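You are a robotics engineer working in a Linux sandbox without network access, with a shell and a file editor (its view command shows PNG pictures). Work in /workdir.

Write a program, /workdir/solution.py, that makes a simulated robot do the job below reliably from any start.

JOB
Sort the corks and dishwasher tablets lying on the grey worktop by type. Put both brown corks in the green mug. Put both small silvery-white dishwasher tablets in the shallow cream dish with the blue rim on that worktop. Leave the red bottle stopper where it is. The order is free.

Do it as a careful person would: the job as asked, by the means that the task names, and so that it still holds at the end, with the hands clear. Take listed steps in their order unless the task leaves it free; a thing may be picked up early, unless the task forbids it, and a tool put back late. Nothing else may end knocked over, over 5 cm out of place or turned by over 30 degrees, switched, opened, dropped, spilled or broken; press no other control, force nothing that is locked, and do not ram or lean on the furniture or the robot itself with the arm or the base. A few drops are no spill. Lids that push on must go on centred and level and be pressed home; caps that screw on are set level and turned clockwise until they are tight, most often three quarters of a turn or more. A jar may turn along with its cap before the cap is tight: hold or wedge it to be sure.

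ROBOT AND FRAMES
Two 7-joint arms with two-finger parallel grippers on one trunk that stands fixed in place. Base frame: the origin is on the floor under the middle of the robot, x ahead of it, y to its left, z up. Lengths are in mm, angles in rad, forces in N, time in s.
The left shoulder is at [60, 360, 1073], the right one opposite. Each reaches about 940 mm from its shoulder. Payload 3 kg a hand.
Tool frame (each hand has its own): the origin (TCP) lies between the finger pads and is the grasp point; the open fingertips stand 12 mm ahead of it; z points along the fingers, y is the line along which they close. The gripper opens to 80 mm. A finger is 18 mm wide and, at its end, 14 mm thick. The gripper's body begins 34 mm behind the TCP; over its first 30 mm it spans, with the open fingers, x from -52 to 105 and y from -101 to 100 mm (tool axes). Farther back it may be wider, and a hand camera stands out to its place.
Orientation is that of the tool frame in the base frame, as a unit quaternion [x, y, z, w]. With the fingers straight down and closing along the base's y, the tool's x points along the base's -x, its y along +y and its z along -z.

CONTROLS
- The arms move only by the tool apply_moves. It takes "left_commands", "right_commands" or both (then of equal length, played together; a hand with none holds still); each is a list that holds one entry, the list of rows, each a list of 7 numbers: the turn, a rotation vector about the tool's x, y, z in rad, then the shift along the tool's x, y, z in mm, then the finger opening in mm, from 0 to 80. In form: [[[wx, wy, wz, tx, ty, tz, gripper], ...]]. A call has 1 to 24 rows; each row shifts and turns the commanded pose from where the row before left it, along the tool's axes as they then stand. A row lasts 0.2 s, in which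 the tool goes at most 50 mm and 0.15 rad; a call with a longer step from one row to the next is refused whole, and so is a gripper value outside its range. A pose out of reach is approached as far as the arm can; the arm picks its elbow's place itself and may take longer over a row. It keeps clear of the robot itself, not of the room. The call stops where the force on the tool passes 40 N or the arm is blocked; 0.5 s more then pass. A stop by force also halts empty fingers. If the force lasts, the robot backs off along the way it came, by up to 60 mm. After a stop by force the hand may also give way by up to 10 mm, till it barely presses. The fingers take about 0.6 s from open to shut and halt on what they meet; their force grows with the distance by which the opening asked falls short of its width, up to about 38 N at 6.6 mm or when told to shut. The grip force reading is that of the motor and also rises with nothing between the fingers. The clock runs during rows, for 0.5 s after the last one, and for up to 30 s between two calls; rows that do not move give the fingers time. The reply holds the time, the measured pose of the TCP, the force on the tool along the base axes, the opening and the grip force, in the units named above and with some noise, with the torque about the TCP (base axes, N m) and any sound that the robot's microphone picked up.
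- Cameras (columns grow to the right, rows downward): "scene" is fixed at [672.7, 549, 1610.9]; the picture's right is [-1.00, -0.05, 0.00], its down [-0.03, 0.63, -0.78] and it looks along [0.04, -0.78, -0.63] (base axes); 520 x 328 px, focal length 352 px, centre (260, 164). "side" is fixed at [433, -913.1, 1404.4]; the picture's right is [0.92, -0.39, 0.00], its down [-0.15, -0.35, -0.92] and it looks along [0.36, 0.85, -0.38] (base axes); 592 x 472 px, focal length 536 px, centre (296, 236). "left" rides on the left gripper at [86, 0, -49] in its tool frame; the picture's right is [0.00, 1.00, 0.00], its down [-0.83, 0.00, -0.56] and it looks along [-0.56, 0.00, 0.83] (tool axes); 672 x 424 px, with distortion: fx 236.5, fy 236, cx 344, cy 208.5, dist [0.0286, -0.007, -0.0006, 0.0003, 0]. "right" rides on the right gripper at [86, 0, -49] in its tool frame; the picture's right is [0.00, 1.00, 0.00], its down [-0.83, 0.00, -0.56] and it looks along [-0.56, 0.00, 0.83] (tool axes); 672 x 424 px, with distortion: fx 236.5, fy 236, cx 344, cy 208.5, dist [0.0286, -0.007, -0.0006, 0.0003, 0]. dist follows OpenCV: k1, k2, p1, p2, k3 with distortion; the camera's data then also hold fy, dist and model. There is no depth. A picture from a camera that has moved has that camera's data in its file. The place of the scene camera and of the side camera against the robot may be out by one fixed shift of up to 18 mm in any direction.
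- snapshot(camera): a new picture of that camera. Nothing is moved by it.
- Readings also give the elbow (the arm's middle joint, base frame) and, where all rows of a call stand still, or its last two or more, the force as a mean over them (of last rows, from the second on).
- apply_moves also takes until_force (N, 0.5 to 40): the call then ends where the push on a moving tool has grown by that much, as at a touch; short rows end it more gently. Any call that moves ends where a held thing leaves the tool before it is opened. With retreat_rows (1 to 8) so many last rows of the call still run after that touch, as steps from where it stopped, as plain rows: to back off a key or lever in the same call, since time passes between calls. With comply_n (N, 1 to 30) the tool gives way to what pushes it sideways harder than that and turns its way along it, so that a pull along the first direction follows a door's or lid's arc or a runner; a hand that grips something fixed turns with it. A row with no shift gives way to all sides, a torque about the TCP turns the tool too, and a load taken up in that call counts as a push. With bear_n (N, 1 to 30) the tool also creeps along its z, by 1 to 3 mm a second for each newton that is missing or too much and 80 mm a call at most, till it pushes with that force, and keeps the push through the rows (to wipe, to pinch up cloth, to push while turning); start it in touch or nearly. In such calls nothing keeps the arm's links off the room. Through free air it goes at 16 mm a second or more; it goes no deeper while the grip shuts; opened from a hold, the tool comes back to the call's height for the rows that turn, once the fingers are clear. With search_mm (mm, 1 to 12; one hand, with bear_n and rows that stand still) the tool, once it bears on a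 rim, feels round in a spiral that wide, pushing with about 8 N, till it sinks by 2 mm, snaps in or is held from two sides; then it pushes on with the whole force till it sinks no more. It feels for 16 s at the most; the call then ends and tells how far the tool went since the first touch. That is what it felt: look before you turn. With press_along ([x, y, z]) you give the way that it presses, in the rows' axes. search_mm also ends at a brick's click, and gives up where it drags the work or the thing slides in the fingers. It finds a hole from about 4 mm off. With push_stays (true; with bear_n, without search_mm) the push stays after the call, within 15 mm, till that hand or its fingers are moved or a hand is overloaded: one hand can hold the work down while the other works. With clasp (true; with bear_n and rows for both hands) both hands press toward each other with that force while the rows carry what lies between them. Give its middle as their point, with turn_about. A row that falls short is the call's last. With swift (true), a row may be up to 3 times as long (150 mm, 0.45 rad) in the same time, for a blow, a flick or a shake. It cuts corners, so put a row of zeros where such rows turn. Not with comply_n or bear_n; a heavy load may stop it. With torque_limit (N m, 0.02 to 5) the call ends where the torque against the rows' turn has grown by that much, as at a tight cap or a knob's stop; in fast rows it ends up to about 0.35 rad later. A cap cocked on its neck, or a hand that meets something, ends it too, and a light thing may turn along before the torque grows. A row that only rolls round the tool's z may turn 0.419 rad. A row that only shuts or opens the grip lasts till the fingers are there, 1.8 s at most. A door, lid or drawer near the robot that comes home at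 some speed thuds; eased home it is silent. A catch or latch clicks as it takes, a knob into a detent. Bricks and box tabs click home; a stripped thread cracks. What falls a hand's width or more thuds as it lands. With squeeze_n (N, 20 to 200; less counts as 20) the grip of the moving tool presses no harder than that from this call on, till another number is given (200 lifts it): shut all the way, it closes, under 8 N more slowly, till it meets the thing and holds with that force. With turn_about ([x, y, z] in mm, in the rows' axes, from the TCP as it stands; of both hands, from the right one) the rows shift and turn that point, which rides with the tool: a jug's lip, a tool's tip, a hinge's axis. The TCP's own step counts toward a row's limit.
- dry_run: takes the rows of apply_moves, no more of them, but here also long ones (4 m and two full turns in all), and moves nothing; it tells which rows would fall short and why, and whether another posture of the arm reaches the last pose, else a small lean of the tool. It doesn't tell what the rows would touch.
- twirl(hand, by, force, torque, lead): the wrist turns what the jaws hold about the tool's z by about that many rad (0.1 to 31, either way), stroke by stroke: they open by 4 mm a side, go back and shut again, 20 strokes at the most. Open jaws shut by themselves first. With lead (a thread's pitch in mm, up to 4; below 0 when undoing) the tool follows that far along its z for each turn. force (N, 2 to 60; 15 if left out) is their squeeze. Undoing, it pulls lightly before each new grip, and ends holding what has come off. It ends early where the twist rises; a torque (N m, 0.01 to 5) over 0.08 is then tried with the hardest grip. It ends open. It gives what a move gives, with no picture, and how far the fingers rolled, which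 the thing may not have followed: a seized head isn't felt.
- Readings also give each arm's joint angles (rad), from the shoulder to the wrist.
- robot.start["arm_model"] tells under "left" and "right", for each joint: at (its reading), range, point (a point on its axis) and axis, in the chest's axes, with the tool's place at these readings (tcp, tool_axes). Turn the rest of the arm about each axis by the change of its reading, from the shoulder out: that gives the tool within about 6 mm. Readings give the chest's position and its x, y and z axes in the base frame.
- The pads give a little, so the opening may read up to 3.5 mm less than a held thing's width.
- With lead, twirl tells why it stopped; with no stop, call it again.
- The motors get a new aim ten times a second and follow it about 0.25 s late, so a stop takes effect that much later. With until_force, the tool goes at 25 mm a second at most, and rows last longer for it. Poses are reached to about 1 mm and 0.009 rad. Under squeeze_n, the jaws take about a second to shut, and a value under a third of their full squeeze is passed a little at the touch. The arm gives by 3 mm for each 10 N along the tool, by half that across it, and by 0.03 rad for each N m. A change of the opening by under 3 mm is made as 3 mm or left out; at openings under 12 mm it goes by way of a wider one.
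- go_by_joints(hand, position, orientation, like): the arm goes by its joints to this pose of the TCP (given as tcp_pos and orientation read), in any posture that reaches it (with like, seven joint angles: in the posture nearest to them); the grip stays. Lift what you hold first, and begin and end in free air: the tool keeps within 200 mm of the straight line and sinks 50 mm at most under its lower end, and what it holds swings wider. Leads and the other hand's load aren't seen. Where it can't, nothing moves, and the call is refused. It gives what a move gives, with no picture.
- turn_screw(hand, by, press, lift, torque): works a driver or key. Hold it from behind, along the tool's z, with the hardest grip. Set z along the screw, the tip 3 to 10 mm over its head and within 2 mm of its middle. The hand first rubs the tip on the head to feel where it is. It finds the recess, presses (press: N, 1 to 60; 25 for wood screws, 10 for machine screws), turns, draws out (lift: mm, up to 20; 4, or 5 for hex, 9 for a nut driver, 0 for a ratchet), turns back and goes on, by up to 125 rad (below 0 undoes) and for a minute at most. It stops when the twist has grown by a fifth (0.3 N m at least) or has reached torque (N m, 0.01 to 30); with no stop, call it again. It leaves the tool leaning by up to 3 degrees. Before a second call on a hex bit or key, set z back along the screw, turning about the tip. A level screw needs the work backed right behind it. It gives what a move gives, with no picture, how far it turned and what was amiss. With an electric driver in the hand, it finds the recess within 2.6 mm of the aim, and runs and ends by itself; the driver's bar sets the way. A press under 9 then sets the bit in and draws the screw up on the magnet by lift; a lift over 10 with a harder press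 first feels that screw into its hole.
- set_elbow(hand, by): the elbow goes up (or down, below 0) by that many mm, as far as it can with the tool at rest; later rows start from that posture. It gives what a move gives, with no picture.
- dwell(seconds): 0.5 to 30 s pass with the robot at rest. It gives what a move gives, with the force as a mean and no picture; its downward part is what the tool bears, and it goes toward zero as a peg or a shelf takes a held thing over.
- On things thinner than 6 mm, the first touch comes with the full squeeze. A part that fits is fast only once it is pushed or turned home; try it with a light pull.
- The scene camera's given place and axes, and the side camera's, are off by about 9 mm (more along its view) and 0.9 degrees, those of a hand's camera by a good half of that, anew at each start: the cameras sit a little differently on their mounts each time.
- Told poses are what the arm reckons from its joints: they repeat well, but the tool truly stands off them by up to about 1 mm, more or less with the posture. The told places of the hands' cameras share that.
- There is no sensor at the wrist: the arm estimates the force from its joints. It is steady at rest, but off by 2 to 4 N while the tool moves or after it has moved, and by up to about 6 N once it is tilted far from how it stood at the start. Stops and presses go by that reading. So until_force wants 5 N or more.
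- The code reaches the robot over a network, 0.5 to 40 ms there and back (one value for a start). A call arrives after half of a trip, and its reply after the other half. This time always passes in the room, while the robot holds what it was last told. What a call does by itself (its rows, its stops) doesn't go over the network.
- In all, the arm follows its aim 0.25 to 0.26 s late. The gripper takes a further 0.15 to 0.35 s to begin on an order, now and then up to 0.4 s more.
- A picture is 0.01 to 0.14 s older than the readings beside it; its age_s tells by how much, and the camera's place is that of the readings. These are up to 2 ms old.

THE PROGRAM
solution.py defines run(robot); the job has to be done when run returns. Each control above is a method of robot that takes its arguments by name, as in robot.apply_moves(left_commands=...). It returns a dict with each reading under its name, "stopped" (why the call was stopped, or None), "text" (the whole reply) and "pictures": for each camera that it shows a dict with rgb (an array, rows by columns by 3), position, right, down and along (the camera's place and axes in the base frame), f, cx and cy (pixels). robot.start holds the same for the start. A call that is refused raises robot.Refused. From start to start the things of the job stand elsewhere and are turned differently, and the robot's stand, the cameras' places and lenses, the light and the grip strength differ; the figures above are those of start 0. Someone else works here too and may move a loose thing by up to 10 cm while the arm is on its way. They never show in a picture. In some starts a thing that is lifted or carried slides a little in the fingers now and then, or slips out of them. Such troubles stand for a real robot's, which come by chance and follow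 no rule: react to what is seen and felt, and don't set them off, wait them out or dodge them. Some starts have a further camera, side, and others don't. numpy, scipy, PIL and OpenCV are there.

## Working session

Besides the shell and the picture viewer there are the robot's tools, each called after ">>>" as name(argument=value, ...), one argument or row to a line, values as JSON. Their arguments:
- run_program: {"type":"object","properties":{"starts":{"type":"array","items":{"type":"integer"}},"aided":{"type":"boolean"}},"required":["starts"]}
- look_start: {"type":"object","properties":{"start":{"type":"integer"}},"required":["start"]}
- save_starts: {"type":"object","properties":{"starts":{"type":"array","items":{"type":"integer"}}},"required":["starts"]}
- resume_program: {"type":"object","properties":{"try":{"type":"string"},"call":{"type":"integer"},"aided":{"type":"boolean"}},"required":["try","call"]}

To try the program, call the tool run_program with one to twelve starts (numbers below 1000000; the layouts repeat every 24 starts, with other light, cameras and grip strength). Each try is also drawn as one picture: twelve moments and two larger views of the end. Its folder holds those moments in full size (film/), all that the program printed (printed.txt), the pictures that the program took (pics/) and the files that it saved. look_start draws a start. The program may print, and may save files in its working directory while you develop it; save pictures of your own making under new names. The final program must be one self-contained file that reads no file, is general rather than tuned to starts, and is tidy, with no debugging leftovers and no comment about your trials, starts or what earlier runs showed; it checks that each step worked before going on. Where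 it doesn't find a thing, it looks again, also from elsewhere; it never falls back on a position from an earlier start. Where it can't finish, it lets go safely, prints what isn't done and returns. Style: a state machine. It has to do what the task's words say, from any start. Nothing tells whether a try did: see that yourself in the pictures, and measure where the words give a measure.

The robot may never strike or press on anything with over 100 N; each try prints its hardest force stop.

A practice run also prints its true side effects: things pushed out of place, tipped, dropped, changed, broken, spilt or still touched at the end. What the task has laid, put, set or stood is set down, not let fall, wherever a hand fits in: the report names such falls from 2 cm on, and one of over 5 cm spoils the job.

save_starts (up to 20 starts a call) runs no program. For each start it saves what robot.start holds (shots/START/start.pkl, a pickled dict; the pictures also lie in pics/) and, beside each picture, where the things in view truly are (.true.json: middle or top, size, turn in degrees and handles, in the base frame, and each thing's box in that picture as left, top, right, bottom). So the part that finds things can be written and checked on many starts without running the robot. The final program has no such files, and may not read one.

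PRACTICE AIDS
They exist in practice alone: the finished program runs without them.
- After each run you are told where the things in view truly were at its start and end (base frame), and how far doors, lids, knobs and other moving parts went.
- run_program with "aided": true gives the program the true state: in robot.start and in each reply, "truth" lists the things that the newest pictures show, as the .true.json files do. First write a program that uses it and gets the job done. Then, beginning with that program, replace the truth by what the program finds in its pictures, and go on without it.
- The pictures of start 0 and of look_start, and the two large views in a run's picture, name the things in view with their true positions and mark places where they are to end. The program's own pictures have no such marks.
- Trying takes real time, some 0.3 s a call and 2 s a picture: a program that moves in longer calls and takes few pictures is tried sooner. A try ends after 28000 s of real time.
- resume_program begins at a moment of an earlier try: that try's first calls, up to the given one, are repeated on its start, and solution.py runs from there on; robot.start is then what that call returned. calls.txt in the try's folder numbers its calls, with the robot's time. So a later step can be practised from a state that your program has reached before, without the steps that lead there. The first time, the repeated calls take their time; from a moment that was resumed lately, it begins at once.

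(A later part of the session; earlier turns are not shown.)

```bash
cd /workdir && wc -l src/* && cat src/a_head.py src/b_see.py
```

```text
  164 src/a_head.py
  318 src/b_see.py
  122 src/c_room.py
  210 src/d_plan.py
  105 src/e_arm.py
  285 src/f_sorter.py
   42 src/z_hook.py
 1246 total
"""Sort the corks into the green mug and the dishwasher tablets into the dish.

The right hand does the work and its camera does the looking.  A survey calibrates that camera,
maps the obstacles by stereo and finds the things by fitting their outlines.  A state machine
(class Sorter) then moves one thing at a time and checks every step.

Lengths are in mm and angles in rad, in the base frame.  A pose is six numbers: the TCP's place,
the hand's yaw, and the lean of the fingers from straight down toward +x and toward +y.
"""
import enum
import itertools
from dataclasses import dataclass

import cv2
import numpy as np
from scipy import ndimage
from scipy.optimize import least_squares
from scipy.spatial.transform import Rotation

rad = np.radians

# The things: length, width and height of each way in which they can rest.
SIZES = {
    "cork": [(44, 24, 24), (24, 24, 44)],
    "tablet": [(34, 22, 15), (34, 15, 22), (22, 15, 34)],
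    "mug": [(82, 82, 95)],
    "dish": [(124, 124, 23)],
    "stopper": [(36, 36, 30)],
}
GOAL = {"cork": "mug", "tablet": "dish"}
WANTED = 2
MUG_WALL = 4.5
DISH_PROFILE = (31, 62), (4, 23)    # radii, and the heights of its inside there

# The arm.
SHOULDER = np.array([60.0, -360.0, 1073.0])
UPPER_ARM, FOREARM, FOREARM_KINK = 326.6, 392.8, rad(12.1)
HAND_LENGTH, WRIST_OFFSET = 207.0, 88.0
FINGERS_DOWN = np.diag([-1.0, 1.0, -1.0])
CAMERA = np.array([86.0, 0.0, -49.0])
OPEN = 80.0
UP = np.array([0.0, 0.0, 1.0])


# ---------------------------------------------------------------------------------- geometry

def unit(v):
    return v / np.maximum(np.linalg.norm(v, axis=-1, keepdims=True), 1e-9)


def dot(a, b):
    return (a * b).sum(-1, keepdims=True)


def norm(v):
    return np.linalg.norm(v, axis=-1)


def heading(angle):
    return np.stack([np.cos(angle), np.sin(angle), 0 * angle], -1)


def turn_z(angle):
    return Rotation.from_rotvec([0, 0, angle]).as_matrix()


def lattice(*axes):
    return np.array(list(itertools.product(*axes)), float)


def make_pose(place, yaw, tilt):
    """Tilt leans the fingers away from the camera, so that both stay equally high."""
    turn = np.stack([yaw, tilt * np.cos(yaw), tilt * np.sin(yaw)], -1)
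    return np.concatenate(np.broadcast_arrays(place, turn), -1)


def shifted(poses, shifts):
    return poses + np.concatenate([shifts, np.zeros(np.shape(shifts))], -1)


def tool_axes(poses):
    """The tool's axes, as the columns of one matrix for each pose."""
    flat = np.reshape(poses, (-1, 6))
    zero = np.zeros(len(flat))
    lean = Rotation.from_rotvec(np.c_[flat[:, 5], -flat[:, 4], zero])
    yaw = Rotation.from_rotvec(np.c_[zero, zero, flat[:, 3]])
    return ((lean * yaw).as_matrix() @ FINGERS_DOWN).reshape(np.shape(poses)[:-1] + (3, 3))


def pose_of(place, axes, near_yaw):
    pose = np.r_[place, 0, np.arccos(np.clip(-axes[2, 2], -1, 1)) * unit(axes[:2, 2])]
    rest = FINGERS_DOWN @ tool_axes(pose).T @ axes @ FINGERS_DOWN
    pose[3] = near_yaw + wrapped(np.arctan2(rest[1, 0], rest[0, 0]) - near_yaw)
    return pose


def wrapped(angle, period=2 * np.pi):
    return (angle + period / 2) % period - period / 2


def ring(radius, height, count=24):
    a = np.linspace(0, 2 * np.pi, count, endpoint=False)
    return np.c_[radius * np.cos(a), radius * np.sin(a), np.full(count, float(height))]


@dataclass(eq=False)
class Thing:
    kind: str
    size: tuple
    foot: np.ndarray    # the middle of its underside
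    yaw: float = 0.0
    score: float = 0.0  # how well its outline matched, up to 1

    @property
    def middle(self):
        return self.foot + [0, 0, self.size[2] / 2]

    @property
    def top(self):
        return self.foot[2] + self.size[2]

    @property
    def upright_round(self):
        return self.size[0] == self.size[1]

    def gap_to(self, other):
        return np.linalg.norm(self.foot[:2] - other.foot[:2])

    def corners(self):
        """Points whose convex hull is the thing."""
        a, b, h = self.size[0] / 2, self.size[1] / 2, self.size[2]
        if self.kind == "mug":
            own = np.r_[ring(a - 8, 0), ring(a - 2, 9), ring(a, h, 36)]
        elif self.kind == "dish":
            own = np.r_[ring(a / 2, 0), ring(a, h - 1, 48)]
        elif self.kind == "tablet":
            own = np.concatenate([
                lattice((i - a, a - i), (j - b, b - j), (k, h - k))
                for i, j, k in ((0.3, 2.3, 2.3), (2.3, 0.3, 2.3), (2.3, 2.3, 0.3))])
        elif self.upright_round:
            own = np.r_[ring(a, 0, 16), ring(a, h, 16)]
        else:
            own = np.r_[ring(b, 0.5 - a, 16), ring(b, a - 0.5, 16)][:, ::-1] + [0, 0, b]
        return own @ turn_z(self.yaw).T + self.foot

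    def distance(self, points):
        """Signed distance from the points to the thing; the mug and the dish are hollow."""
        d = points - self.middle
        up = np.abs(d[..., 2]) - self.size[2] / 2
        if self.upright_round:
            out = np.hypot(d[..., 0], d[..., 1]) - self.size[0] / 2
            if self.kind == "mug":
                out = np.abs(out + MUG_WALL / 2) - MUG_WALL / 2
            elif self.kind == "dish":
                up = points[..., 2] - self.foot[2] - np.interp(norm(d[..., :2]), *DISH_PROFILE)
            parts = [out, up]
        else:
            parts = [np.abs(d @ heading(self.yaw)) - self.size[0] / 2,
                     np.abs(d @ heading(self.yaw + np.pi / 2)) - self.size[1] / 2, up]
        outside = np.sqrt(sum(np.maximum(p, 0) ** 2 for p in parts))
        return outside + np.minimum(np.maximum.reduce(parts), 0)

    def holds(self, other):
        return self.gap_to(other) < self.size[0] / 2 - 8


# ------------------------------------------------------------------------------------ camera

class View:
    """A picture of the hand camera, with the camera's place and what the fingers hide."""

    def __init__(self, picture, pose, opening, carried=None):
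        self.rgb = np.ascontiguousarray(picture["rgb"], np.uint8)
        self.lens = np.array([[picture["f"], 0, picture["cx"]],
                              [0, picture.get("fy", picture["f"]), picture["cy"]], [0, 0, 1.0]])
        self.dist = np.array(picture.get("dist", np.zeros(5)), float)
        self.told_place = np.array(picture["position"], float)
        self.told_axes = Rotation.from_matrix(
            np.array([picture["right"], picture["down"], picture["along"]]).T).as_matrix()
        self.pose, self.opening, self.carried = pose, opening, carried
        self.set_mount(np.zeros(6))

    def set_mount(self, mount):
        """Correct the told place by a shift and a turn, both in the camera's axes."""
        self.place = self.told_place + self.told_axes @ mount[:3]
        self.axes = self.told_axes @ Rotation.from_rotvec(mount[3:]).as_matrix()
        self.cues = {}
        self.clear = np.ones(self.rgb.shape[:2], np.uint8)
        pad = lattice((-11, 11), (-2, 16), (-9, 11))
        stem = np.r_[lattice((-11, 11), (7, 17), (-6,)), lattice((-13, 13), (11, 29), (-36,))]
        parts = [(part + [0, self.opening / 2, 0]) * [1, side, 1]
                 for part in (pad, stem) for side in (-1, 1)]
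        parts.append(lattice((-24, 22), (-60, 60), (-36,)))
        if self.carried is not None:
            parts.append(self.carried)
        for part in parts:
            pixels, _ = self.project(part @ tool_axes(self.pose).T + self.pose[:3])
            cv2.fillConvexPoly(self.clear, cv2.convexHull(np.int32(pixels)), 0)

    def project(self, points):
        """Pixels and depths of points in the base frame."""
        local = (points - self.place) @ self.axes
        depth = local[..., 2]
        x, y = np.clip(np.moveaxis(local[..., :2], -1, 0) / np.maximum(depth, 1e-3), -2, 2)
        k1, k2, p1, p2, k3 = self.dist
        r2 = x * x + y * y
        gain = 1 + r2 * (k1 + r2 * (k2 + r2 * k3))
        u = x * gain + 2 * p1 * x * y + p2 * (r2 + 2 * x * x)
        v = y * gain + 2 * p2 * x * y + p1 * (r2 + 2 * y * y)
        return np.stack([u, v], -1) * self.lens.diagonal()[:2] + self.lens[:2, 2], depth

    def rays(self, pixels):
        """Directions of pixels in the camera's axes, at unit depth."""
        flat = cv2.undistortPoints(np.float64(pixels)[:, None], self.lens, self.dist)[:, 0]
        return np.c_[flat, np.ones(len(flat))]

    def cue(self, name):
        """A picture in which one kind of thing is bright; NaN where the hand hides the view."""
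        if name not in self.cues:
            plain = np.moveaxis(cv2.GaussianBlur(np.float32(self.rgb), (0, 0), 0.7), -1, 0)
            r, g, b = np.log(plain + 12)
            green = plain[1] - plain[2] - 2 * np.maximum(plain[0] - 1.1 * plain[1], 0)
            image = {"light": (r + g + b) / 3, "brown": r - b, "red": r - g, "blue": b - r,
                     "green": np.log(np.maximum(green, 0) + 50)}[name]
            self.cues[name] = np.where(self.clear, image, np.nan).astype(np.float32)
        return self.cues[name]

    def read(self, name, pixels):
        grid = np.float32(pixels).reshape(-1, pixels.shape[-2], 2)
        values = cv2.remap(self.cue(name), grid, None, cv2.INTER_LINEAR, borderValue=np.nan)
        return values.reshape(pixels.shape[:-1])

    def read_at(self, name, points):
        return self.read(name, self.project(points)[0])


def calibrate(views):
    """The camera's offset on its mount that makes features agree between the views."""
    sift = cv2.SIFT_create(1500, contrastThreshold=0.015, enable_precise_upscale=True)
    found = []
    for view in views:
        mask = cv2.erode(view.clear, np.ones((41, 41), np.uint8))
        keys, marks = sift.detectAndCompute(cv2.cvtColor(view.rgb, cv2.COLOR_RGB2GRAY), mask)
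        if len(keys) > 10:
            marks = np.sqrt(marks / marks.sum(1, keepdims=True))
            found.append((view, view.rays([key.pt for key in keys]), marks))

    def misfit(mount, one, two, rays_one, rays_two):
        turn = Rotation.from_rotvec(mount[3:]).as_matrix()
        axes_one, axes_two = one.told_axes @ turn, two.told_axes @ turn
        base = two.told_place - one.told_place + (two.told_axes - one.told_axes) @ mount[:3]
        u, v = rays_one @ axes_one.T, rays_two @ axes_two.T
        line_two, line_one = np.cross(base, u), np.cross(v, base)
        slope = np.c_[(line_two @ axes_two)[:, :2], (line_one @ axes_one)[:, :2]]
        return one.lens[0, 0] * (line_two * v).sum(1) / (np.linalg.norm(slope, axis=1) + 1e-9)

    pairs = []
    for (one, rays_one, marks_one), (two, rays_two, marks_two) in itertools.combinations(found, 2):
        nearest = cv2.BFMatcher().knnMatch(marks_one, marks_two, k=2)
        i, j = np.array([(m.queryIdx, m.trainIdx) for m, rival in nearest
                         if m.distance < 0.75 * rival.distance], int).reshape(-1, 2).T
        likely = np.abs(misfit(np.zeros(6), one, two, rays_one[i], rays_two[j])) < 12
        pairs.append((one, two, rays_one[i[likely]], rays_two[j[likely]]))
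    if sum(len(pair[2]) for pair in pairs) < 150:
        return np.zeros(6)

    def misfits(mount):
        return np.concatenate([misfit(mount, *pair) for pair in pairs] + [0.3 * mount / spread])

    mount, spread = np.zeros(6), np.repeat([5.0, 0.01], 3)
    for tolerance in (2.0, 0.7, 0.4):
        mount = least_squares(misfits, mount, loss="cauchy", f_scale=tolerance, x_scale=spread).x
    return mount if np.median(np.abs(misfits(mount))) < 1.5 else np.zeros(6)


class DepthMap:
    """Stereo depth from two views that stand side by side, the first at the picture's left."""

    def __init__(self, one, two):
        base = two.place - one.place
        down = unit(np.cross(one.axes[:, 2], base))
        self.place, self.axes = one.place, np.c_[unit(base), down, np.cross(unit(base), down)]
        span, focal = 112, one.lens[0, 0]
        height, width = one.rgb.shape[0], one.rgb.shape[1] + span
        self.lens = np.array([[focal, 0, (width + span) / 2], [0, focal, height / 2], [0, 0, 1]])
        images, clear = [], []
        for view in (one, two):
            maps = cv2.initUndistortRectifyMap(view.lens, view.dist, self.axes.T @ view.axes,
                                               self.lens, (width, height), cv2.CV_32FC1)
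            smooth = cv2.GaussianBlur(view.rgb, (0, 0), 0.7)
            images.append(cv2.remap(smooth, *maps, cv2.INTER_LINEAR))
            mask = cv2.erode(view.clear, np.ones((5, 5), np.uint8))
            clear.append(cv2.remap(mask, *maps, cv2.INTER_NEAREST) > 0)
        matcher = cv2.StereoSGBM_create(
            8, span - 16, 5, P1=300, P2=2400, disp12MaxDiff=1, preFilterCap=31, uniquenessRatio=8,
            speckleWindowSize=100, speckleRange=1, mode=cv2.STEREO_SGBM_MODE_HH)
        shift = matcher.compute(*images) / 16.0
        row, column = np.mgrid[:height, :width]
        partner = np.clip(np.rint(column - shift).astype(int), 0, width - 1)
        good = (shift > 8) & clear[0] & clear[1][row, partner]
        self.depth = np.float32(
            np.where(good, focal * np.linalg.norm(base) / np.maximum(shift, 1), np.nan))

    def points(self):
        row, column = np.nonzero(np.isfinite(self.depth))
        rays = np.c_[column, row, np.ones(len(row))] @ np.linalg.inv(self.lens).T
        return rays * self.depth[row, column, None] @ self.axes.T + self.place

    def behind(self, points):
        """How far a sheet of points lies behind the surface seen; NaN where none was seen."""
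        local = (points - np.float32(self.place)) @ np.float32(self.lens @ self.axes.T).T
        pixels = local[..., :2] / np.maximum(local[..., 2:], 1e-3)
        return local[..., 2] - cv2.remap(self.depth, pixels, None, cv2.INTER_NEAREST,
                                         borderValue=np.nan)


def find_worktop(depth_maps):
    """The commonest height ahead of the robot, and the x at which that surface begins."""
    points = np.concatenate([depth.points() for depth in depth_maps])
    x, _, z = points[(points[:, 0] > 400) & (points[:, 0] < 1050)].T
    counts, edges = np.histogram(z, np.arange(600, 1100, 2))
    peak = edges[ndimage.gaussian_filter1d(counts * 1.0, 2).argmax()] + 1
    on_it = np.abs(z - peak) < 10
    return np.median(z[on_it]), np.percentile(x[on_it], 2)


# --------------------------------------------------------------------------- finding things

# The cue that shows a thing against its surroundings, and a contrast that is clear in that cue.
CUES = {"cork": ("brown", 0.25), "tablet": ("light", 0.12),
        "mug": ("green", 0.2), "dish": ("blue", 0.12), "stopper": ("red", 0.5)}
GOOD_FIT = {"cork": 0.45, "tablet": 0.68, "mug": 0.5, "dish": 0.5, "stopper": 0.33}


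def outline(thing, view, count=48):
    """Evenly spaced points on the thing's outline, and its outward directions in the picture."""
    corners = thing.corners()
    pixels, _ = view.project(corners)
    loop = cv2.convexHull(np.float32(pixels), returnPoints=False)[:, 0]
    loop = np.r_[loop, loop[0]]
    sides = np.diff(pixels[loop], axis=0)
    run = np.r_[0, np.cumsum(np.linalg.norm(sides, axis=1))]
    at = (np.arange(count) + 0.5) / count * run[-1]
    points = np.stack([np.interp(at, run, c) for c in corners[loop].T], 1)
    side = unit(sides[np.clip(np.searchsorted(run, at) - 1, 0, len(sides) - 1)])
    return points, np.c_[side[:, 1], -side[:, 0]]


def outline_scores(thing, views, shifts, slack):
    """For each shift of the thing, how well the pictures show an edge all round it."""
    cue, contrast = CUES[thing.kind]
    total, seen = np.zeros(len(shifts)), np.zeros(len(shifts))
    for view in views:
        points, outward = outline(thing, view)
        pixels, depth = view.project(points + shifts[:, None])
        scale = view.lens[0, 0] / max(depth.mean(), 30)
        step = outward * max(1.2, max(slack, 1.0) * scale)
        inside, outside = view.read(cue, pixels - step), view.read(cue, pixels + step)
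        if thing.kind == "dish":
            width = outward * 2.2 * scale
            inside = view.read(cue, pixels - 0.5 * width)
            outside = (view.read(cue, pixels - 2 * width - step)
                       + view.read(cue, pixels + width + step)) / 2
        edge = (inside - outside) / contrast
        total += np.nansum(edge / (0.5 + np.abs(edge)), 1) / len(points)
        seen += np.isfinite(edge).mean(1)
    return total / np.maximum(seen, 0.5)


def fit(guess, views, reach):
    """The place and turn within reach of the guess at which the thing's outline fits best."""
    free_height = len(views) > 2 or guess.kind in GOAL.values()
    best, step = guess, reach / 4
    turns = np.linspace(-np.pi / 2, np.pi / 2, 12, endpoint=False)
    shifts = lattice(range(-4, 5), range(-4, 5), (0,))
    for level in itertools.count(1):
        tried = []
        for turn in (0,) if guess.upright_round else turns:
            thing = Thing(best.kind, best.size, best.foot, best.yaw + turn)
            scores = outline_scores(thing, views, shifts * step, 0.7 * step)
            thing.foot, thing.score = best.foot + shifts[scores.argmax()] * step, scores.max()
            tried.append(thing)
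        best = max(tried, key=lambda t: t.score)
        if step < 0.5 and level > 3:
            return best
        step, turns = step * 0.6, np.array([-1, 0, 1]) * rad(12) * 0.6 ** (level - 1)
        shifts = lattice(range(-2, 3), range(-2, 3), range(-2, 3) if free_height else (0,))


def likely_places(kind, views, level, edge):
    """Where a thing of this kind may stand, from the views laid over each other as a plan."""
    cue, contrast = CUES[kind]
    length, width, height = SIZES[kind][0]
    cell = 3
    xs, ys = np.arange(edge - 60, edge + 580, cell), np.arange(-650, 350, cell)
    z = level + (height if kind == "dish" else height / 2)
    plan = np.stack(np.broadcast_arrays(xs[:, None], ys, z), -1)
    radius = np.hypot(*np.mgrid[-25:26, -25:26]) * cell
    if kind == "dish":
        core = np.abs(radius - length / 2 + 1) < 3
        round_it = np.abs(np.abs(radius - length / 2 + 1) - 8) < 3
    else:
        core, round_it = radius < width / 2, np.abs(radius - length / 2 - 12) < 4
    pattern = np.float32(core / core.sum() - round_it / round_it.sum())
    total, seen = np.zeros(plan.shape[:2]), np.zeros(plan.shape[:2])
    for view in views:
        image = view.read_at(cue, plan)
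        known = np.isfinite(image)
        if known.any():
            filled = np.where(known, image, np.median(image[known]))
            total += np.tanh(cv2.filter2D(filled, -1, pattern) / (3 * contrast))
            seen += cv2.blur(np.float32(known), (9, 9))
    response = total / np.maximum(seen, max(1, len(views) / 3))
    response[xs < edge - 10] = 0
    i, j = np.nonzero((response == ndimage.maximum_filter(response, 9)) & (response > 0.06))
    order = np.argsort(-response[i, j])
    return np.c_[xs[i], ys[j], np.full(len(i), level)][order]


def looks_right(thing, views):
    """Whether a cork or tablet stands out from all round it, and has the right colour."""
    if thing.kind not in GOAL:
        return True
    core = lattice(*[(-4, 0, 4)] * 3) + thing.middle
    around = ring(thing.size[0] / 2 + 14, 0) + thing.foot
    red, brown = (np.mean([np.nanmedian(view.read_at(cue, core))
                           - np.nanmedian(view.read_at(cue, around)) for view in views])
                  for cue in ("red", "brown"))
    if outline_scores(thing, views, np.zeros((1, 3)), 4.0)[0] < 0.8 * GOOD_FIT[thing.kind]:
        return False
    if thing.kind == "cork":
        return brown > 0.28 and 0.05 < red < 0.7 * brown
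    return brown < 0.2 and red < 0.15


def identify(kind, place, views, room):
    """The thing of this kind near the place, in the way of resting that fits best; or None."""
    guesses = [Thing(kind, size, place) for size in SIZES[kind]]
    showing = [view for view in views if room.shows(view, guesses[0])]
    if not showing:
        return None
    best = None
    for guess in guesses:
        thing = fit(guess, showing, 30 if kind == "mug" else 12)
        if best is None or thing.score > best.score + 0.05:
            best = thing
        if not 0.3 < best.score < 0.8:
            break
    showing = [view for view in showing if room.shows(view, best)]
    if showing and best.score > GOOD_FIT[kind] and looks_right(best, showing):
        return best
    return None


def find(kind, views, room, near=None, within=0):
    """The things of this kind that the views show, the surest first."""
    places = likely_places(kind, views, room.level, room.edge)
    if near is not None:
        places = places[norm(places[:, :2] - near[:2]) < within]
    fitted = [identify(kind, place, views, room) for place in places[:10 if kind in GOAL else 3]]
    things = []
    for thing in sorted(filter(None, fitted), key=lambda t: -t.score):
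        if all(thing.gap_to(other) > 0.8 * thing.size[1] for other in things):
            things.append(thing)
    return things


def find_again(thing, view, reach):
    """The known thing, fitted to a close view; None if it is no longer within reach of there."""
    again = fit(thing, [view], reach)
    return again if again.score > 0.75 * GOOD_FIT[thing.kind] else None


def corks_in(mug, view):
    """How many corks lie in the mug, by the area of its bottom that is redder than its rim."""
    across = lattice(*[range(-34, 35, 2)] * 2, (18,))
    bottom = across[norm(across[:, :2]) < 34] + mug.foot
    rim = ring(mug.size[0] / 2 - 3, mug.size[2] - 3) + mug.foot
    red, green, _ = np.moveaxis(np.log(cv2.GaussianBlur(np.float32(view.rgb), (0, 0), 2) + 2), -1, 0)
    view.cues["dark red"] = red - green
    area = 4 * np.sum(view.read_at("dark red", bottom) > np.median(view.read_at("dark red", rim)) + 0.22)
    return int(area > 500) + int(area > 1600)
```

```bash
cd /workdir && cat src/c_room.py src/d_plan.py
```

```text
# --------------------------------------------------------------------------------- obstacles

class Room:
    """The worktop's height, and the distance to whatever stands on it or hangs over it."""
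    CELL = 6.0
    LOWEST = 30.0   # lower things are lost in the noise of the stereo depth
    TALL = 150.0    # taller things may go on upward, clear as glass or out of the picture

    def __init__(self, depth_maps):
        self.level, self.edge = find_worktop(depth_maps)
        self.corner = np.array([460.0, -680.0, self.level])
        shape = (114, 170, 86)
        cells = np.float32(np.moveaxis(np.indices(shape), 0, -1) * self.CELL + self.corner)
        self.cells = cells.reshape(-1, shape[2], 3)
        solid, empty = np.zeros((2, *self.cells.shape[:2]), np.int8)
        for depth in depth_maps:
            behind = depth.behind(self.cells)
            solid += (behind > -1) & (behind < 45)
            empty += behind < -8
        high = self.cells[..., 2] > self.level + self.LOWEST
        self.solid = ((solid >= 2) & (solid > empty) & high).reshape(shape)
        self.measure()

    def leave_out(self, thing):
        """Take a thing out of the map, as its own shape is known better."""
        apart = np.linalg.norm(self.cells[..., :2] - thing.foot[:2], axis=-1)
        inside = (apart < thing.size[0] / 2 + 16) & (self.cells[..., 2] < thing.top + 25)
        self.solid &= ~inside.reshape(self.solid.shape)
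        self.measure()

    def measure(self):
        labels, _ = ndimage.label(self.solid)
        self.solid &= (np.bincount(labels.ravel()) >= 40)[labels]
        upper = self.solid[..., int(self.TALL / self.CELL):]
        upper[:] = np.logical_or.accumulate(upper, axis=2)
        self.field = np.float32((ndimage.distance_transform_edt(~self.solid) - 0.5) * self.CELL)

    def distance(self, points):
        index = (points - self.corner) / self.CELL
        inside = np.clip(index, 0, np.array(self.field.shape) - 1)
        within = ndimage.map_coordinates(self.field, np.moveaxis(inside, -1, 0), order=1)
        return within + np.linalg.norm(index - inside, axis=-1) * self.CELL

    def shows(self, view, thing):
        """Whether most of the thing's outline is in the picture, with nothing in front of it."""
        points, _ = outline(thing, view)
        if np.isfinite(view.read_at("light", points)).mean() < (0.8 if thing.kind in GOAL else 0.4):
            return False
        way = view.place - thing.middle
        sight = thing.middle + np.arange(thing.size[0], np.linalg.norm(way), 6)[:, None] * unit(way)
        return thing.kind not in GOAL or (self.distance(sight) > 0).all()


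# -------------------------------------------------------------------------- the arm's body

def balls(radius, *axes):
    centres = lattice(*axes)
    return np.c_[centres, np.full(len(centres), radius)]


# Balls (x, y, z, radius) that fill the hand, in the tool frame.
ACROSS = np.linspace(-89, 89, 11)
HAND = np.concatenate([
    balls(13, (-9, 9), ACROSS, (-48,)), balls(13, (-13, 13), ACROSS, (-69,)),
    balls(13, (-17, 17), ACROSS, (-90,)),
    balls(15, (-39,), (-3, 3), (-62, -78)),                                 # the box on its back
    [[88, 0, -52, 19], [70, 0, -66, 9], [57, 0, -75, 9], [44, 0, -84, 9]],  # the camera
    balls(45, (0,), (0,), (-130, -160, -190, -220, -252)),
    balls(24, (-8, 8), (-48, -70), (-126,)), [[0, 56, -112, 14]]])
FINGER = np.concatenate([
    balls(4, (-5.5, 0, 5.5), (3.5, 10.5), (8, 1, -5)),
    balls(6, (-4, 4), (13,), (-12,)), balls(6, (-4, 4), (17,), (-21,)),
    balls(6, (-5, 5), (21,), (-30,))])
# Balls (along the forearm, to its left, radius) that fill the wrist, from the wrist's centre.
WRIST = np.array([[0, 0, 55], [0, 45, 55], [0, 82, 52], [-65, 77, 48], [-130, 48, 48],
                  [-195, 0, 60], [-270, 0, 60]], float)


def fingers(opening):
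    left = FINGER + [0, opening / 2, 0, 0]
    return np.r_[left, left * [1, -1, 1, 1]]


def posture(poses):
    """With the elbow up: the wrist's centre, the forearm's direction and its left, and how much
    the joints have to spare."""
    axes = tool_axes(poses)
    z = axes[..., 2]
    flange = poses[..., :3] - HAND_LENGTH * z
    forearm = outward = unit((flange - SHOULDER) * [1, 1, 0])
    for _ in range(2):
        offset = unit(forearm - dot(forearm, z) * z)
        wrist = flange - WRIST_OFFSET * offset
        reach = np.linalg.norm(wrist - SHOULDER, axis=-1, keepdims=True)
        corner = (FOREARM ** 2 + reach ** 2 - UPPER_ARM ** 2) / (2 * FOREARM * reach)
        pitch = (np.arcsin((wrist - SHOULDER)[..., 2:] / reach)
                 - np.arccos(np.clip(corner, -1, 1)) - FOREARM_KINK)
        forearm = np.cos(pitch) * unit((wrist - SHOULDER) * [1, 1, 0]) + np.sin(pitch) * [0, 0, 1]
    bend = np.arccos(np.clip(dot(forearm, z), -1, 1)) * np.sign(dot(offset, outward))
    left = np.cross(offset, z)
    about = poses[..., 3:4] - np.arctan2(outward[..., 1:2], outward[..., :1])
    spin = np.arctan2(-dot(axes[..., 0], left), -dot(axes[..., 0], offset))
    spin = about + wrapped(spin - about)
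    spare = [UPPER_ARM + FOREARM - reach, reach - 300, 25 * (bend - 0.19),
             100 * (rad(200) - spin), 100 * (spin - rad(-108))]
    return wrist, forearm, left, np.min(spare, 0)[..., 0]


def placed(points, poses):
    """Points of the tool frame in the base frame, for each pose."""
    return points[:, :3] @ np.swapaxes(tool_axes(poses), -1, -2) + poses[..., None, :3]


def body(poses, tip):
    """Centres and radii of the balls at the tip, of the hand and of the wrist, for each pose."""
    wrist, forearm, left, _ = posture(poses)
    arm = (wrist[..., None, :] + WRIST[:, :1] * forearm[..., None, :]
           + WRIST[:, 1:2] * left[..., None, :])
    hand = np.r_[tip, HAND]
    return np.concatenate([placed(hand, poses), arm], -2), np.r_[hand[:, 3], WRIST[:, 2]]


# ---------------------------------------------------------------------------------- planning

# Gaps to the room, to the known things and to the worktop, and what the joints have to spare.
WISHED_GAPS = np.array([35.0, 14.0, 15.0, 5.0])
LEAST_GAPS = np.array([2.0, 2.0, 2.0, 1.0])
IMPOSSIBLE = 1000.0
POSE_SPREAD = np.array([1, 1, 1, 0.006, 0.004, 0.004])


@dataclass(eq=False)
class Visit:
    """A pose at which the fingers take or leave a thing, and the one from which they go in."""
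    pose: np.ndarray
    hover: np.ndarray
    opening: float
    cost: float


class Load:
    """A thing in the fingers, and how it lies in the tool frame."""

    def __init__(self, thing, pose):
        axes = tool_axes(pose)
        squared = thing.yaw + wrapped(pose[3] - thing.yaw, np.pi / 2)
        corners = (Thing(thing.kind, thing.size, thing.foot, squared).corners() - pose[:3]) @ axes
        self.corners = corners - [0, corners[:, 1].mean(), 0]
        self.thing, self.middle, self.up = thing, self.corners.mean(0), UP @ axes
        self.width = np.ptp(corners[:, 1])

    def tip(self, opening):
        """The balls of the fingers and of the thing."""
        return np.r_[fingers(opening), np.c_[self.corners, np.zeros(len(self.corners))]]


def minimise(cost, seeds, spread, rounds=30):
    """The cheapest point that differential evolution from the seeds finds, and its cost."""
    random = np.random.default_rng(0)
    points, costs = seeds, cost(seeds)
    for scale in np.geomspace(0.33, 0.03, rounds):
        best = np.argsort(costs)[:10]
        a, b, c = points[random.choice(best, (3, 30))]
        children = a + 0.7 * (b - c) + scale * spread * random.laplace(size=a.shape)
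        points, costs = np.r_[points[best], children], np.r_[costs[best], cost(children)]
    return points[costs.argmin()], costs.min()


def distance_between(one, two):
    """About how far the hand's corners travel between two poses."""
    return norm((two - one) * [1, 1, 1, 100, 150, 150])


class Planner:
    """Chooses poses and paths that keep the arm clear of the room and of the given things."""

    def __init__(self, room, things):
        self.room, self.things = room, things

    def gaps(self, poses, tip, landing=False):
        """The four gaps for each pose.  When landing, the tip may reach down to the worktop."""
        centres, radii = body(poses, tip)
        bottoms = centres[..., 2] - radii
        to_things = np.full(bottoms.shape, WISHED_GAPS[1])
        for thing in self.things:
            near = (bottoms < thing.top + 15) & (norm(centres[..., :2] - thing.foot[:2]) - radii
                                                 < thing.size[0] / 2 + 22)
            gap = thing.distance(centres[near]) - np.broadcast_to(radii, near.shape)[near]
            to_things[near] = np.minimum(to_things[near], gap)
        to_worktop = bottoms[..., len(tip):] - 15 if landing else bottoms - self.room.LOWEST
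        return np.stack([(self.room.distance(centres) - radii).min(-1), to_things.min(-1),
                         to_worktop.min(-1) - self.room.level, posture(poses)[3]], -1)

    def crowding(self, poses, tip, landing=False, least=LEAST_GAPS):
        """Nought where all gaps are as wished, a hundred for each that closes."""
        gaps = self.gaps(poses, tip, landing)
        return (100 * (np.maximum(1 - gaps / WISHED_GAPS, 0) ** 2).sum(-1)
                + IMPOSSIBLE * (gaps < least).any(-1))

    def way_in(self, poses, hovers, tip):
        return self.crowding(np.linspace(poses, hovers, 5), tip, landing=True).max(0)

    def path(self, start, end, tip, carrying):
        """Poses joined by straight moves, or None.  A load stays low and over the worktop."""
        least = np.minimum(LEAST_GAPS, self.gaps(np.array([start, end]), tip).min(0) - 1)
        ends = self.crowding(np.array([start, end]), tip, least=least).max()
        if self.crowding(np.linspace(start, end, 60), tip, least=least).max() <= 1.1 * ends + 2:
            return [end]

        def cost(vias, samples=10):
            stops = np.concatenate(np.broadcast_arrays(start, vias[:, :6], vias[:, 6:], end), 1)
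            stops = stops.reshape(-1, 4, 6)
            poses = np.linspace(stops[:, :-1], stops[:, 1:], samples, axis=2)
            trouble = self.crowding(poses, tip, least=least)
            if carrying:
                trouble += 0.03 * (poses[..., 2] - self.room.level)
                trouble += 0.3 * np.maximum(self.room.edge + 80 - poses[..., 0], 0)
            lengths = distance_between(stops[:, :-1], stops[:, 1:])
            return trouble.max((1, 2)) + (lengths * (5 + trouble.mean(2))).sum(1) / 100

        seeds = np.array([
            np.r_[shifted(start + share * (end - start), [-back, 0, up]),
                  shifted(end - share * (end - start), [-back_at_end, 0, up])]
            for share, back, back_at_end, up in lattice((0, 0.3), (0, 90, 200), (0, 90, 200, 320),
                                                        (0, 70))])
        for samples in (10, 25):
            vias, _ = minimise(lambda v: cost(v, samples), seeds, np.tile(60 * POSE_SPREAD, 2), 70)
            stops = np.array([start, vias[:6], vias[6:], end])
            if self.crowding(np.linspace(stops[:-1], stops[1:], 50), tip,
                             least=least).max() < IMPOSSIBLE:
                return list(stops[1:])
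        return None

    def grasp(self, thing, yaw_now, failed):
        """The best way to take a thing, unlike the poses that have failed; or None."""
        cork = thing.kind == "cork"
        options = []
        for crosswise, skew in lattice((0, 1), rad([0, -15, 15])):
            turn, tilt, along = lattice(np.arange(-2, 3) * np.pi, rad(np.arange(-45, 20, 7.5)),
                                        (-7, 0, 7) if thing.size[0] > 30 else (0,)).T
            yaw = wrapped(thing.yaw, np.pi) + crosswise * np.pi / 2 + skew + turn
            width, length = thing.size[:2] if crosswise else thing.size[1::-1]
            opening = width + 18 + (0 if thing.upright_round else length * abs(np.sin(skew)))
            height = np.maximum(12 * np.cos(tilt) + 9 * np.abs(np.sin(tilt)) + 2.5,
                                thing.size[2] - 12)
            offset = along * (not crosswise) - 6 * np.sin(tilt)
            places = thing.foot + offset[:, None] * heading(yaw) + height[:, None] * UP
            poses = make_pose(places, yaw, tilt)
            hovers = shifted(poses, -75 * tool_axes(poses)[..., 2])
            # A cork that juts out toward the camera adds to the reach at the mug.
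            liked_yaw, liked_tilt, liked_along = (np.pi, rad(-22), 7) if cork else (yaw_now, 0, 0)
            costs = (self.way_in(poses, hovers, fingers(opening)) + 40 * abs(skew)
                     + crosswise * (25 if cork else 6) + 1.5 * np.abs(yaw - liked_yaw)
                     + 10 * np.abs(tilt - liked_tilt) + 0.7 * np.abs(along - liked_along))
            for pose in failed:
                costs += 15 * (distance_between(poses, pose) < 30)
            i = costs.argmin()
            options.append(Visit(poses[i], hovers[i], opening, costs[i]))
        best = min(options, key=lambda visit: visit.cost)
        return best if best.cost < IMPOSSIBLE else None

    def release_in_mug(self, load, mug):
        """The lowest safe pose that has the load wholly within the rim; or None."""
        opening = load.width + 7
        tip = load.tip(opening)

        def visits(plans):
            poses = shifted(plans, mug.foot + mug.size[2] * UP - tool_axes(plans) @ load.middle)
            rise = np.maximum(40 - plans[:, 2:3], 10)
            return poses, shifted(poses, rise * (UP - 0.3 * tool_axes(poses)[..., 2] * [1, 1, 0]))

        def cost(plans):
            poses, hovers = visits(plans)
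            spread = norm(placed(load.corners, poses)[..., :2] - mug.foot[:2]).max(1)
            spare = mug.size[0] / 2 - MUG_WALL - spread
            askance = norm(placed(CAMERA[None], hovers)[:, 0, :2] - mug.foot[:2])
            centres, radii = body(np.linspace(poses, hovers, 4), tip)
            gap = (mug.distance(centres) - radii).min((0, 2))
            return (self.way_in(poses, hovers, tip) + plans[:, 2] + np.maximum(askance - 30, 0)
                    + 2 * np.maximum(10 - spare, 0) ** 2 + 8 * np.maximum(7 - gap, 0) ** 2
                    + IMPOSSIBLE * (np.minimum(spare, gap) < 2))

        yaw, tilt, height = lattice(rad(range(135, 226, 15)), rad(range(-55, -10, 10)), (0, 25)).T
        plan, price = minimise(cost, make_pose(height[:, None] * UP, yaw, tilt),
                               np.array([6, 6, 12, 0.25, 0.15, 0.15]))
        pose, hover = visits(plan[None])
        return Visit(pose[0], hover[0], opening, price) if price < IMPOSSIBLE else None

    def release_in_dish(self, load, dish, yaw_now):
        """A pose that sets the load down in the dish and leaves room for one more; or None."""
        opening = load.width + 8
        tip = load.tip(opening)
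        first = not any(dish.holds(thing) for thing in self.things)

        def visits(plans):
            poses = shifted(plans, dish.foot + 7 * UP - tool_axes(plans) @ load.middle)
            poses = shifted(poses, 40 * UP)
            poses[:, 2] -= (dish.distance(placed(tip, poses)) - tip[:, 3]).min(1) - 1.5
            return poses, shifted(poses, 70 * unit(UP - tool_axes(poses)[..., 2]))

        def cost(plans):
            poses, hovers = visits(plans)
            height = placed(load.middle[None], poses)[:, 0, 2] - dish.foot[2]
            slant = np.arccos(np.clip((tool_axes(poses) @ load.up)[:, 2], -1, 1))
            off_middle = norm(plans[:, :2])
            return (self.way_in(poses, hovers, tip) + 2 * height + 20 * slant
                    + (2 if first else 0.3) * np.abs(off_middle - 20)
                    + IMPOSSIBLE * (off_middle > 34) + 1.5 * np.abs(plans[:, 3] - yaw_now))

        own_tilt = np.arctan2(-load.up[0], -load.up[2])
        yaw, tilt, side = lattice(rad(range(-90, 226, 20)), own_tilt + rad([-30, -15, 0, 15]),
                                  (-21, 21)).T
        plan, price = minimise(cost, make_pose(side[:, None] * heading(yaw), yaw, tilt),
                               np.array([6, 6, 0, 0.2, 0.1, 0.1]))
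        pose, hover = visits(plan[None])
        return Visit(pose[0], hover[0], opening, price) if price < IMPOSSIBLE else None

    def lookout(self, spot, yaw_now):
        """A pose from which the camera looks down on the spot; or None."""
        ahead = CAMERA + 220 * np.array([-0.47, 0, 0.88])

        def cost(poses):
            aim, camera = np.moveaxis(placed(np.array([ahead, CAMERA]), poses), 1, 0)
            return (self.crowding(poses, fingers(OPEN)) + 0.15 * norm(aim - spot)
                    + 0.1 * norm((camera - spot)[:, :2]) + 2 * np.abs(poses[:, 3] - yaw_now))

        yaw, tilt, back = lattice(rad(range(-90, 211, 30)), rad([-45, -25, 0]), (0, 100, 200)).T
        seeds = make_pose(spot - back[:, None] * [1, 0, 0], yaw, tilt)
        pose, price = minimise(cost, shifted(seeds, -tool_axes(seeds) @ ahead), 40 * POSE_SPREAD)
        return pose if price < 70 else None
```

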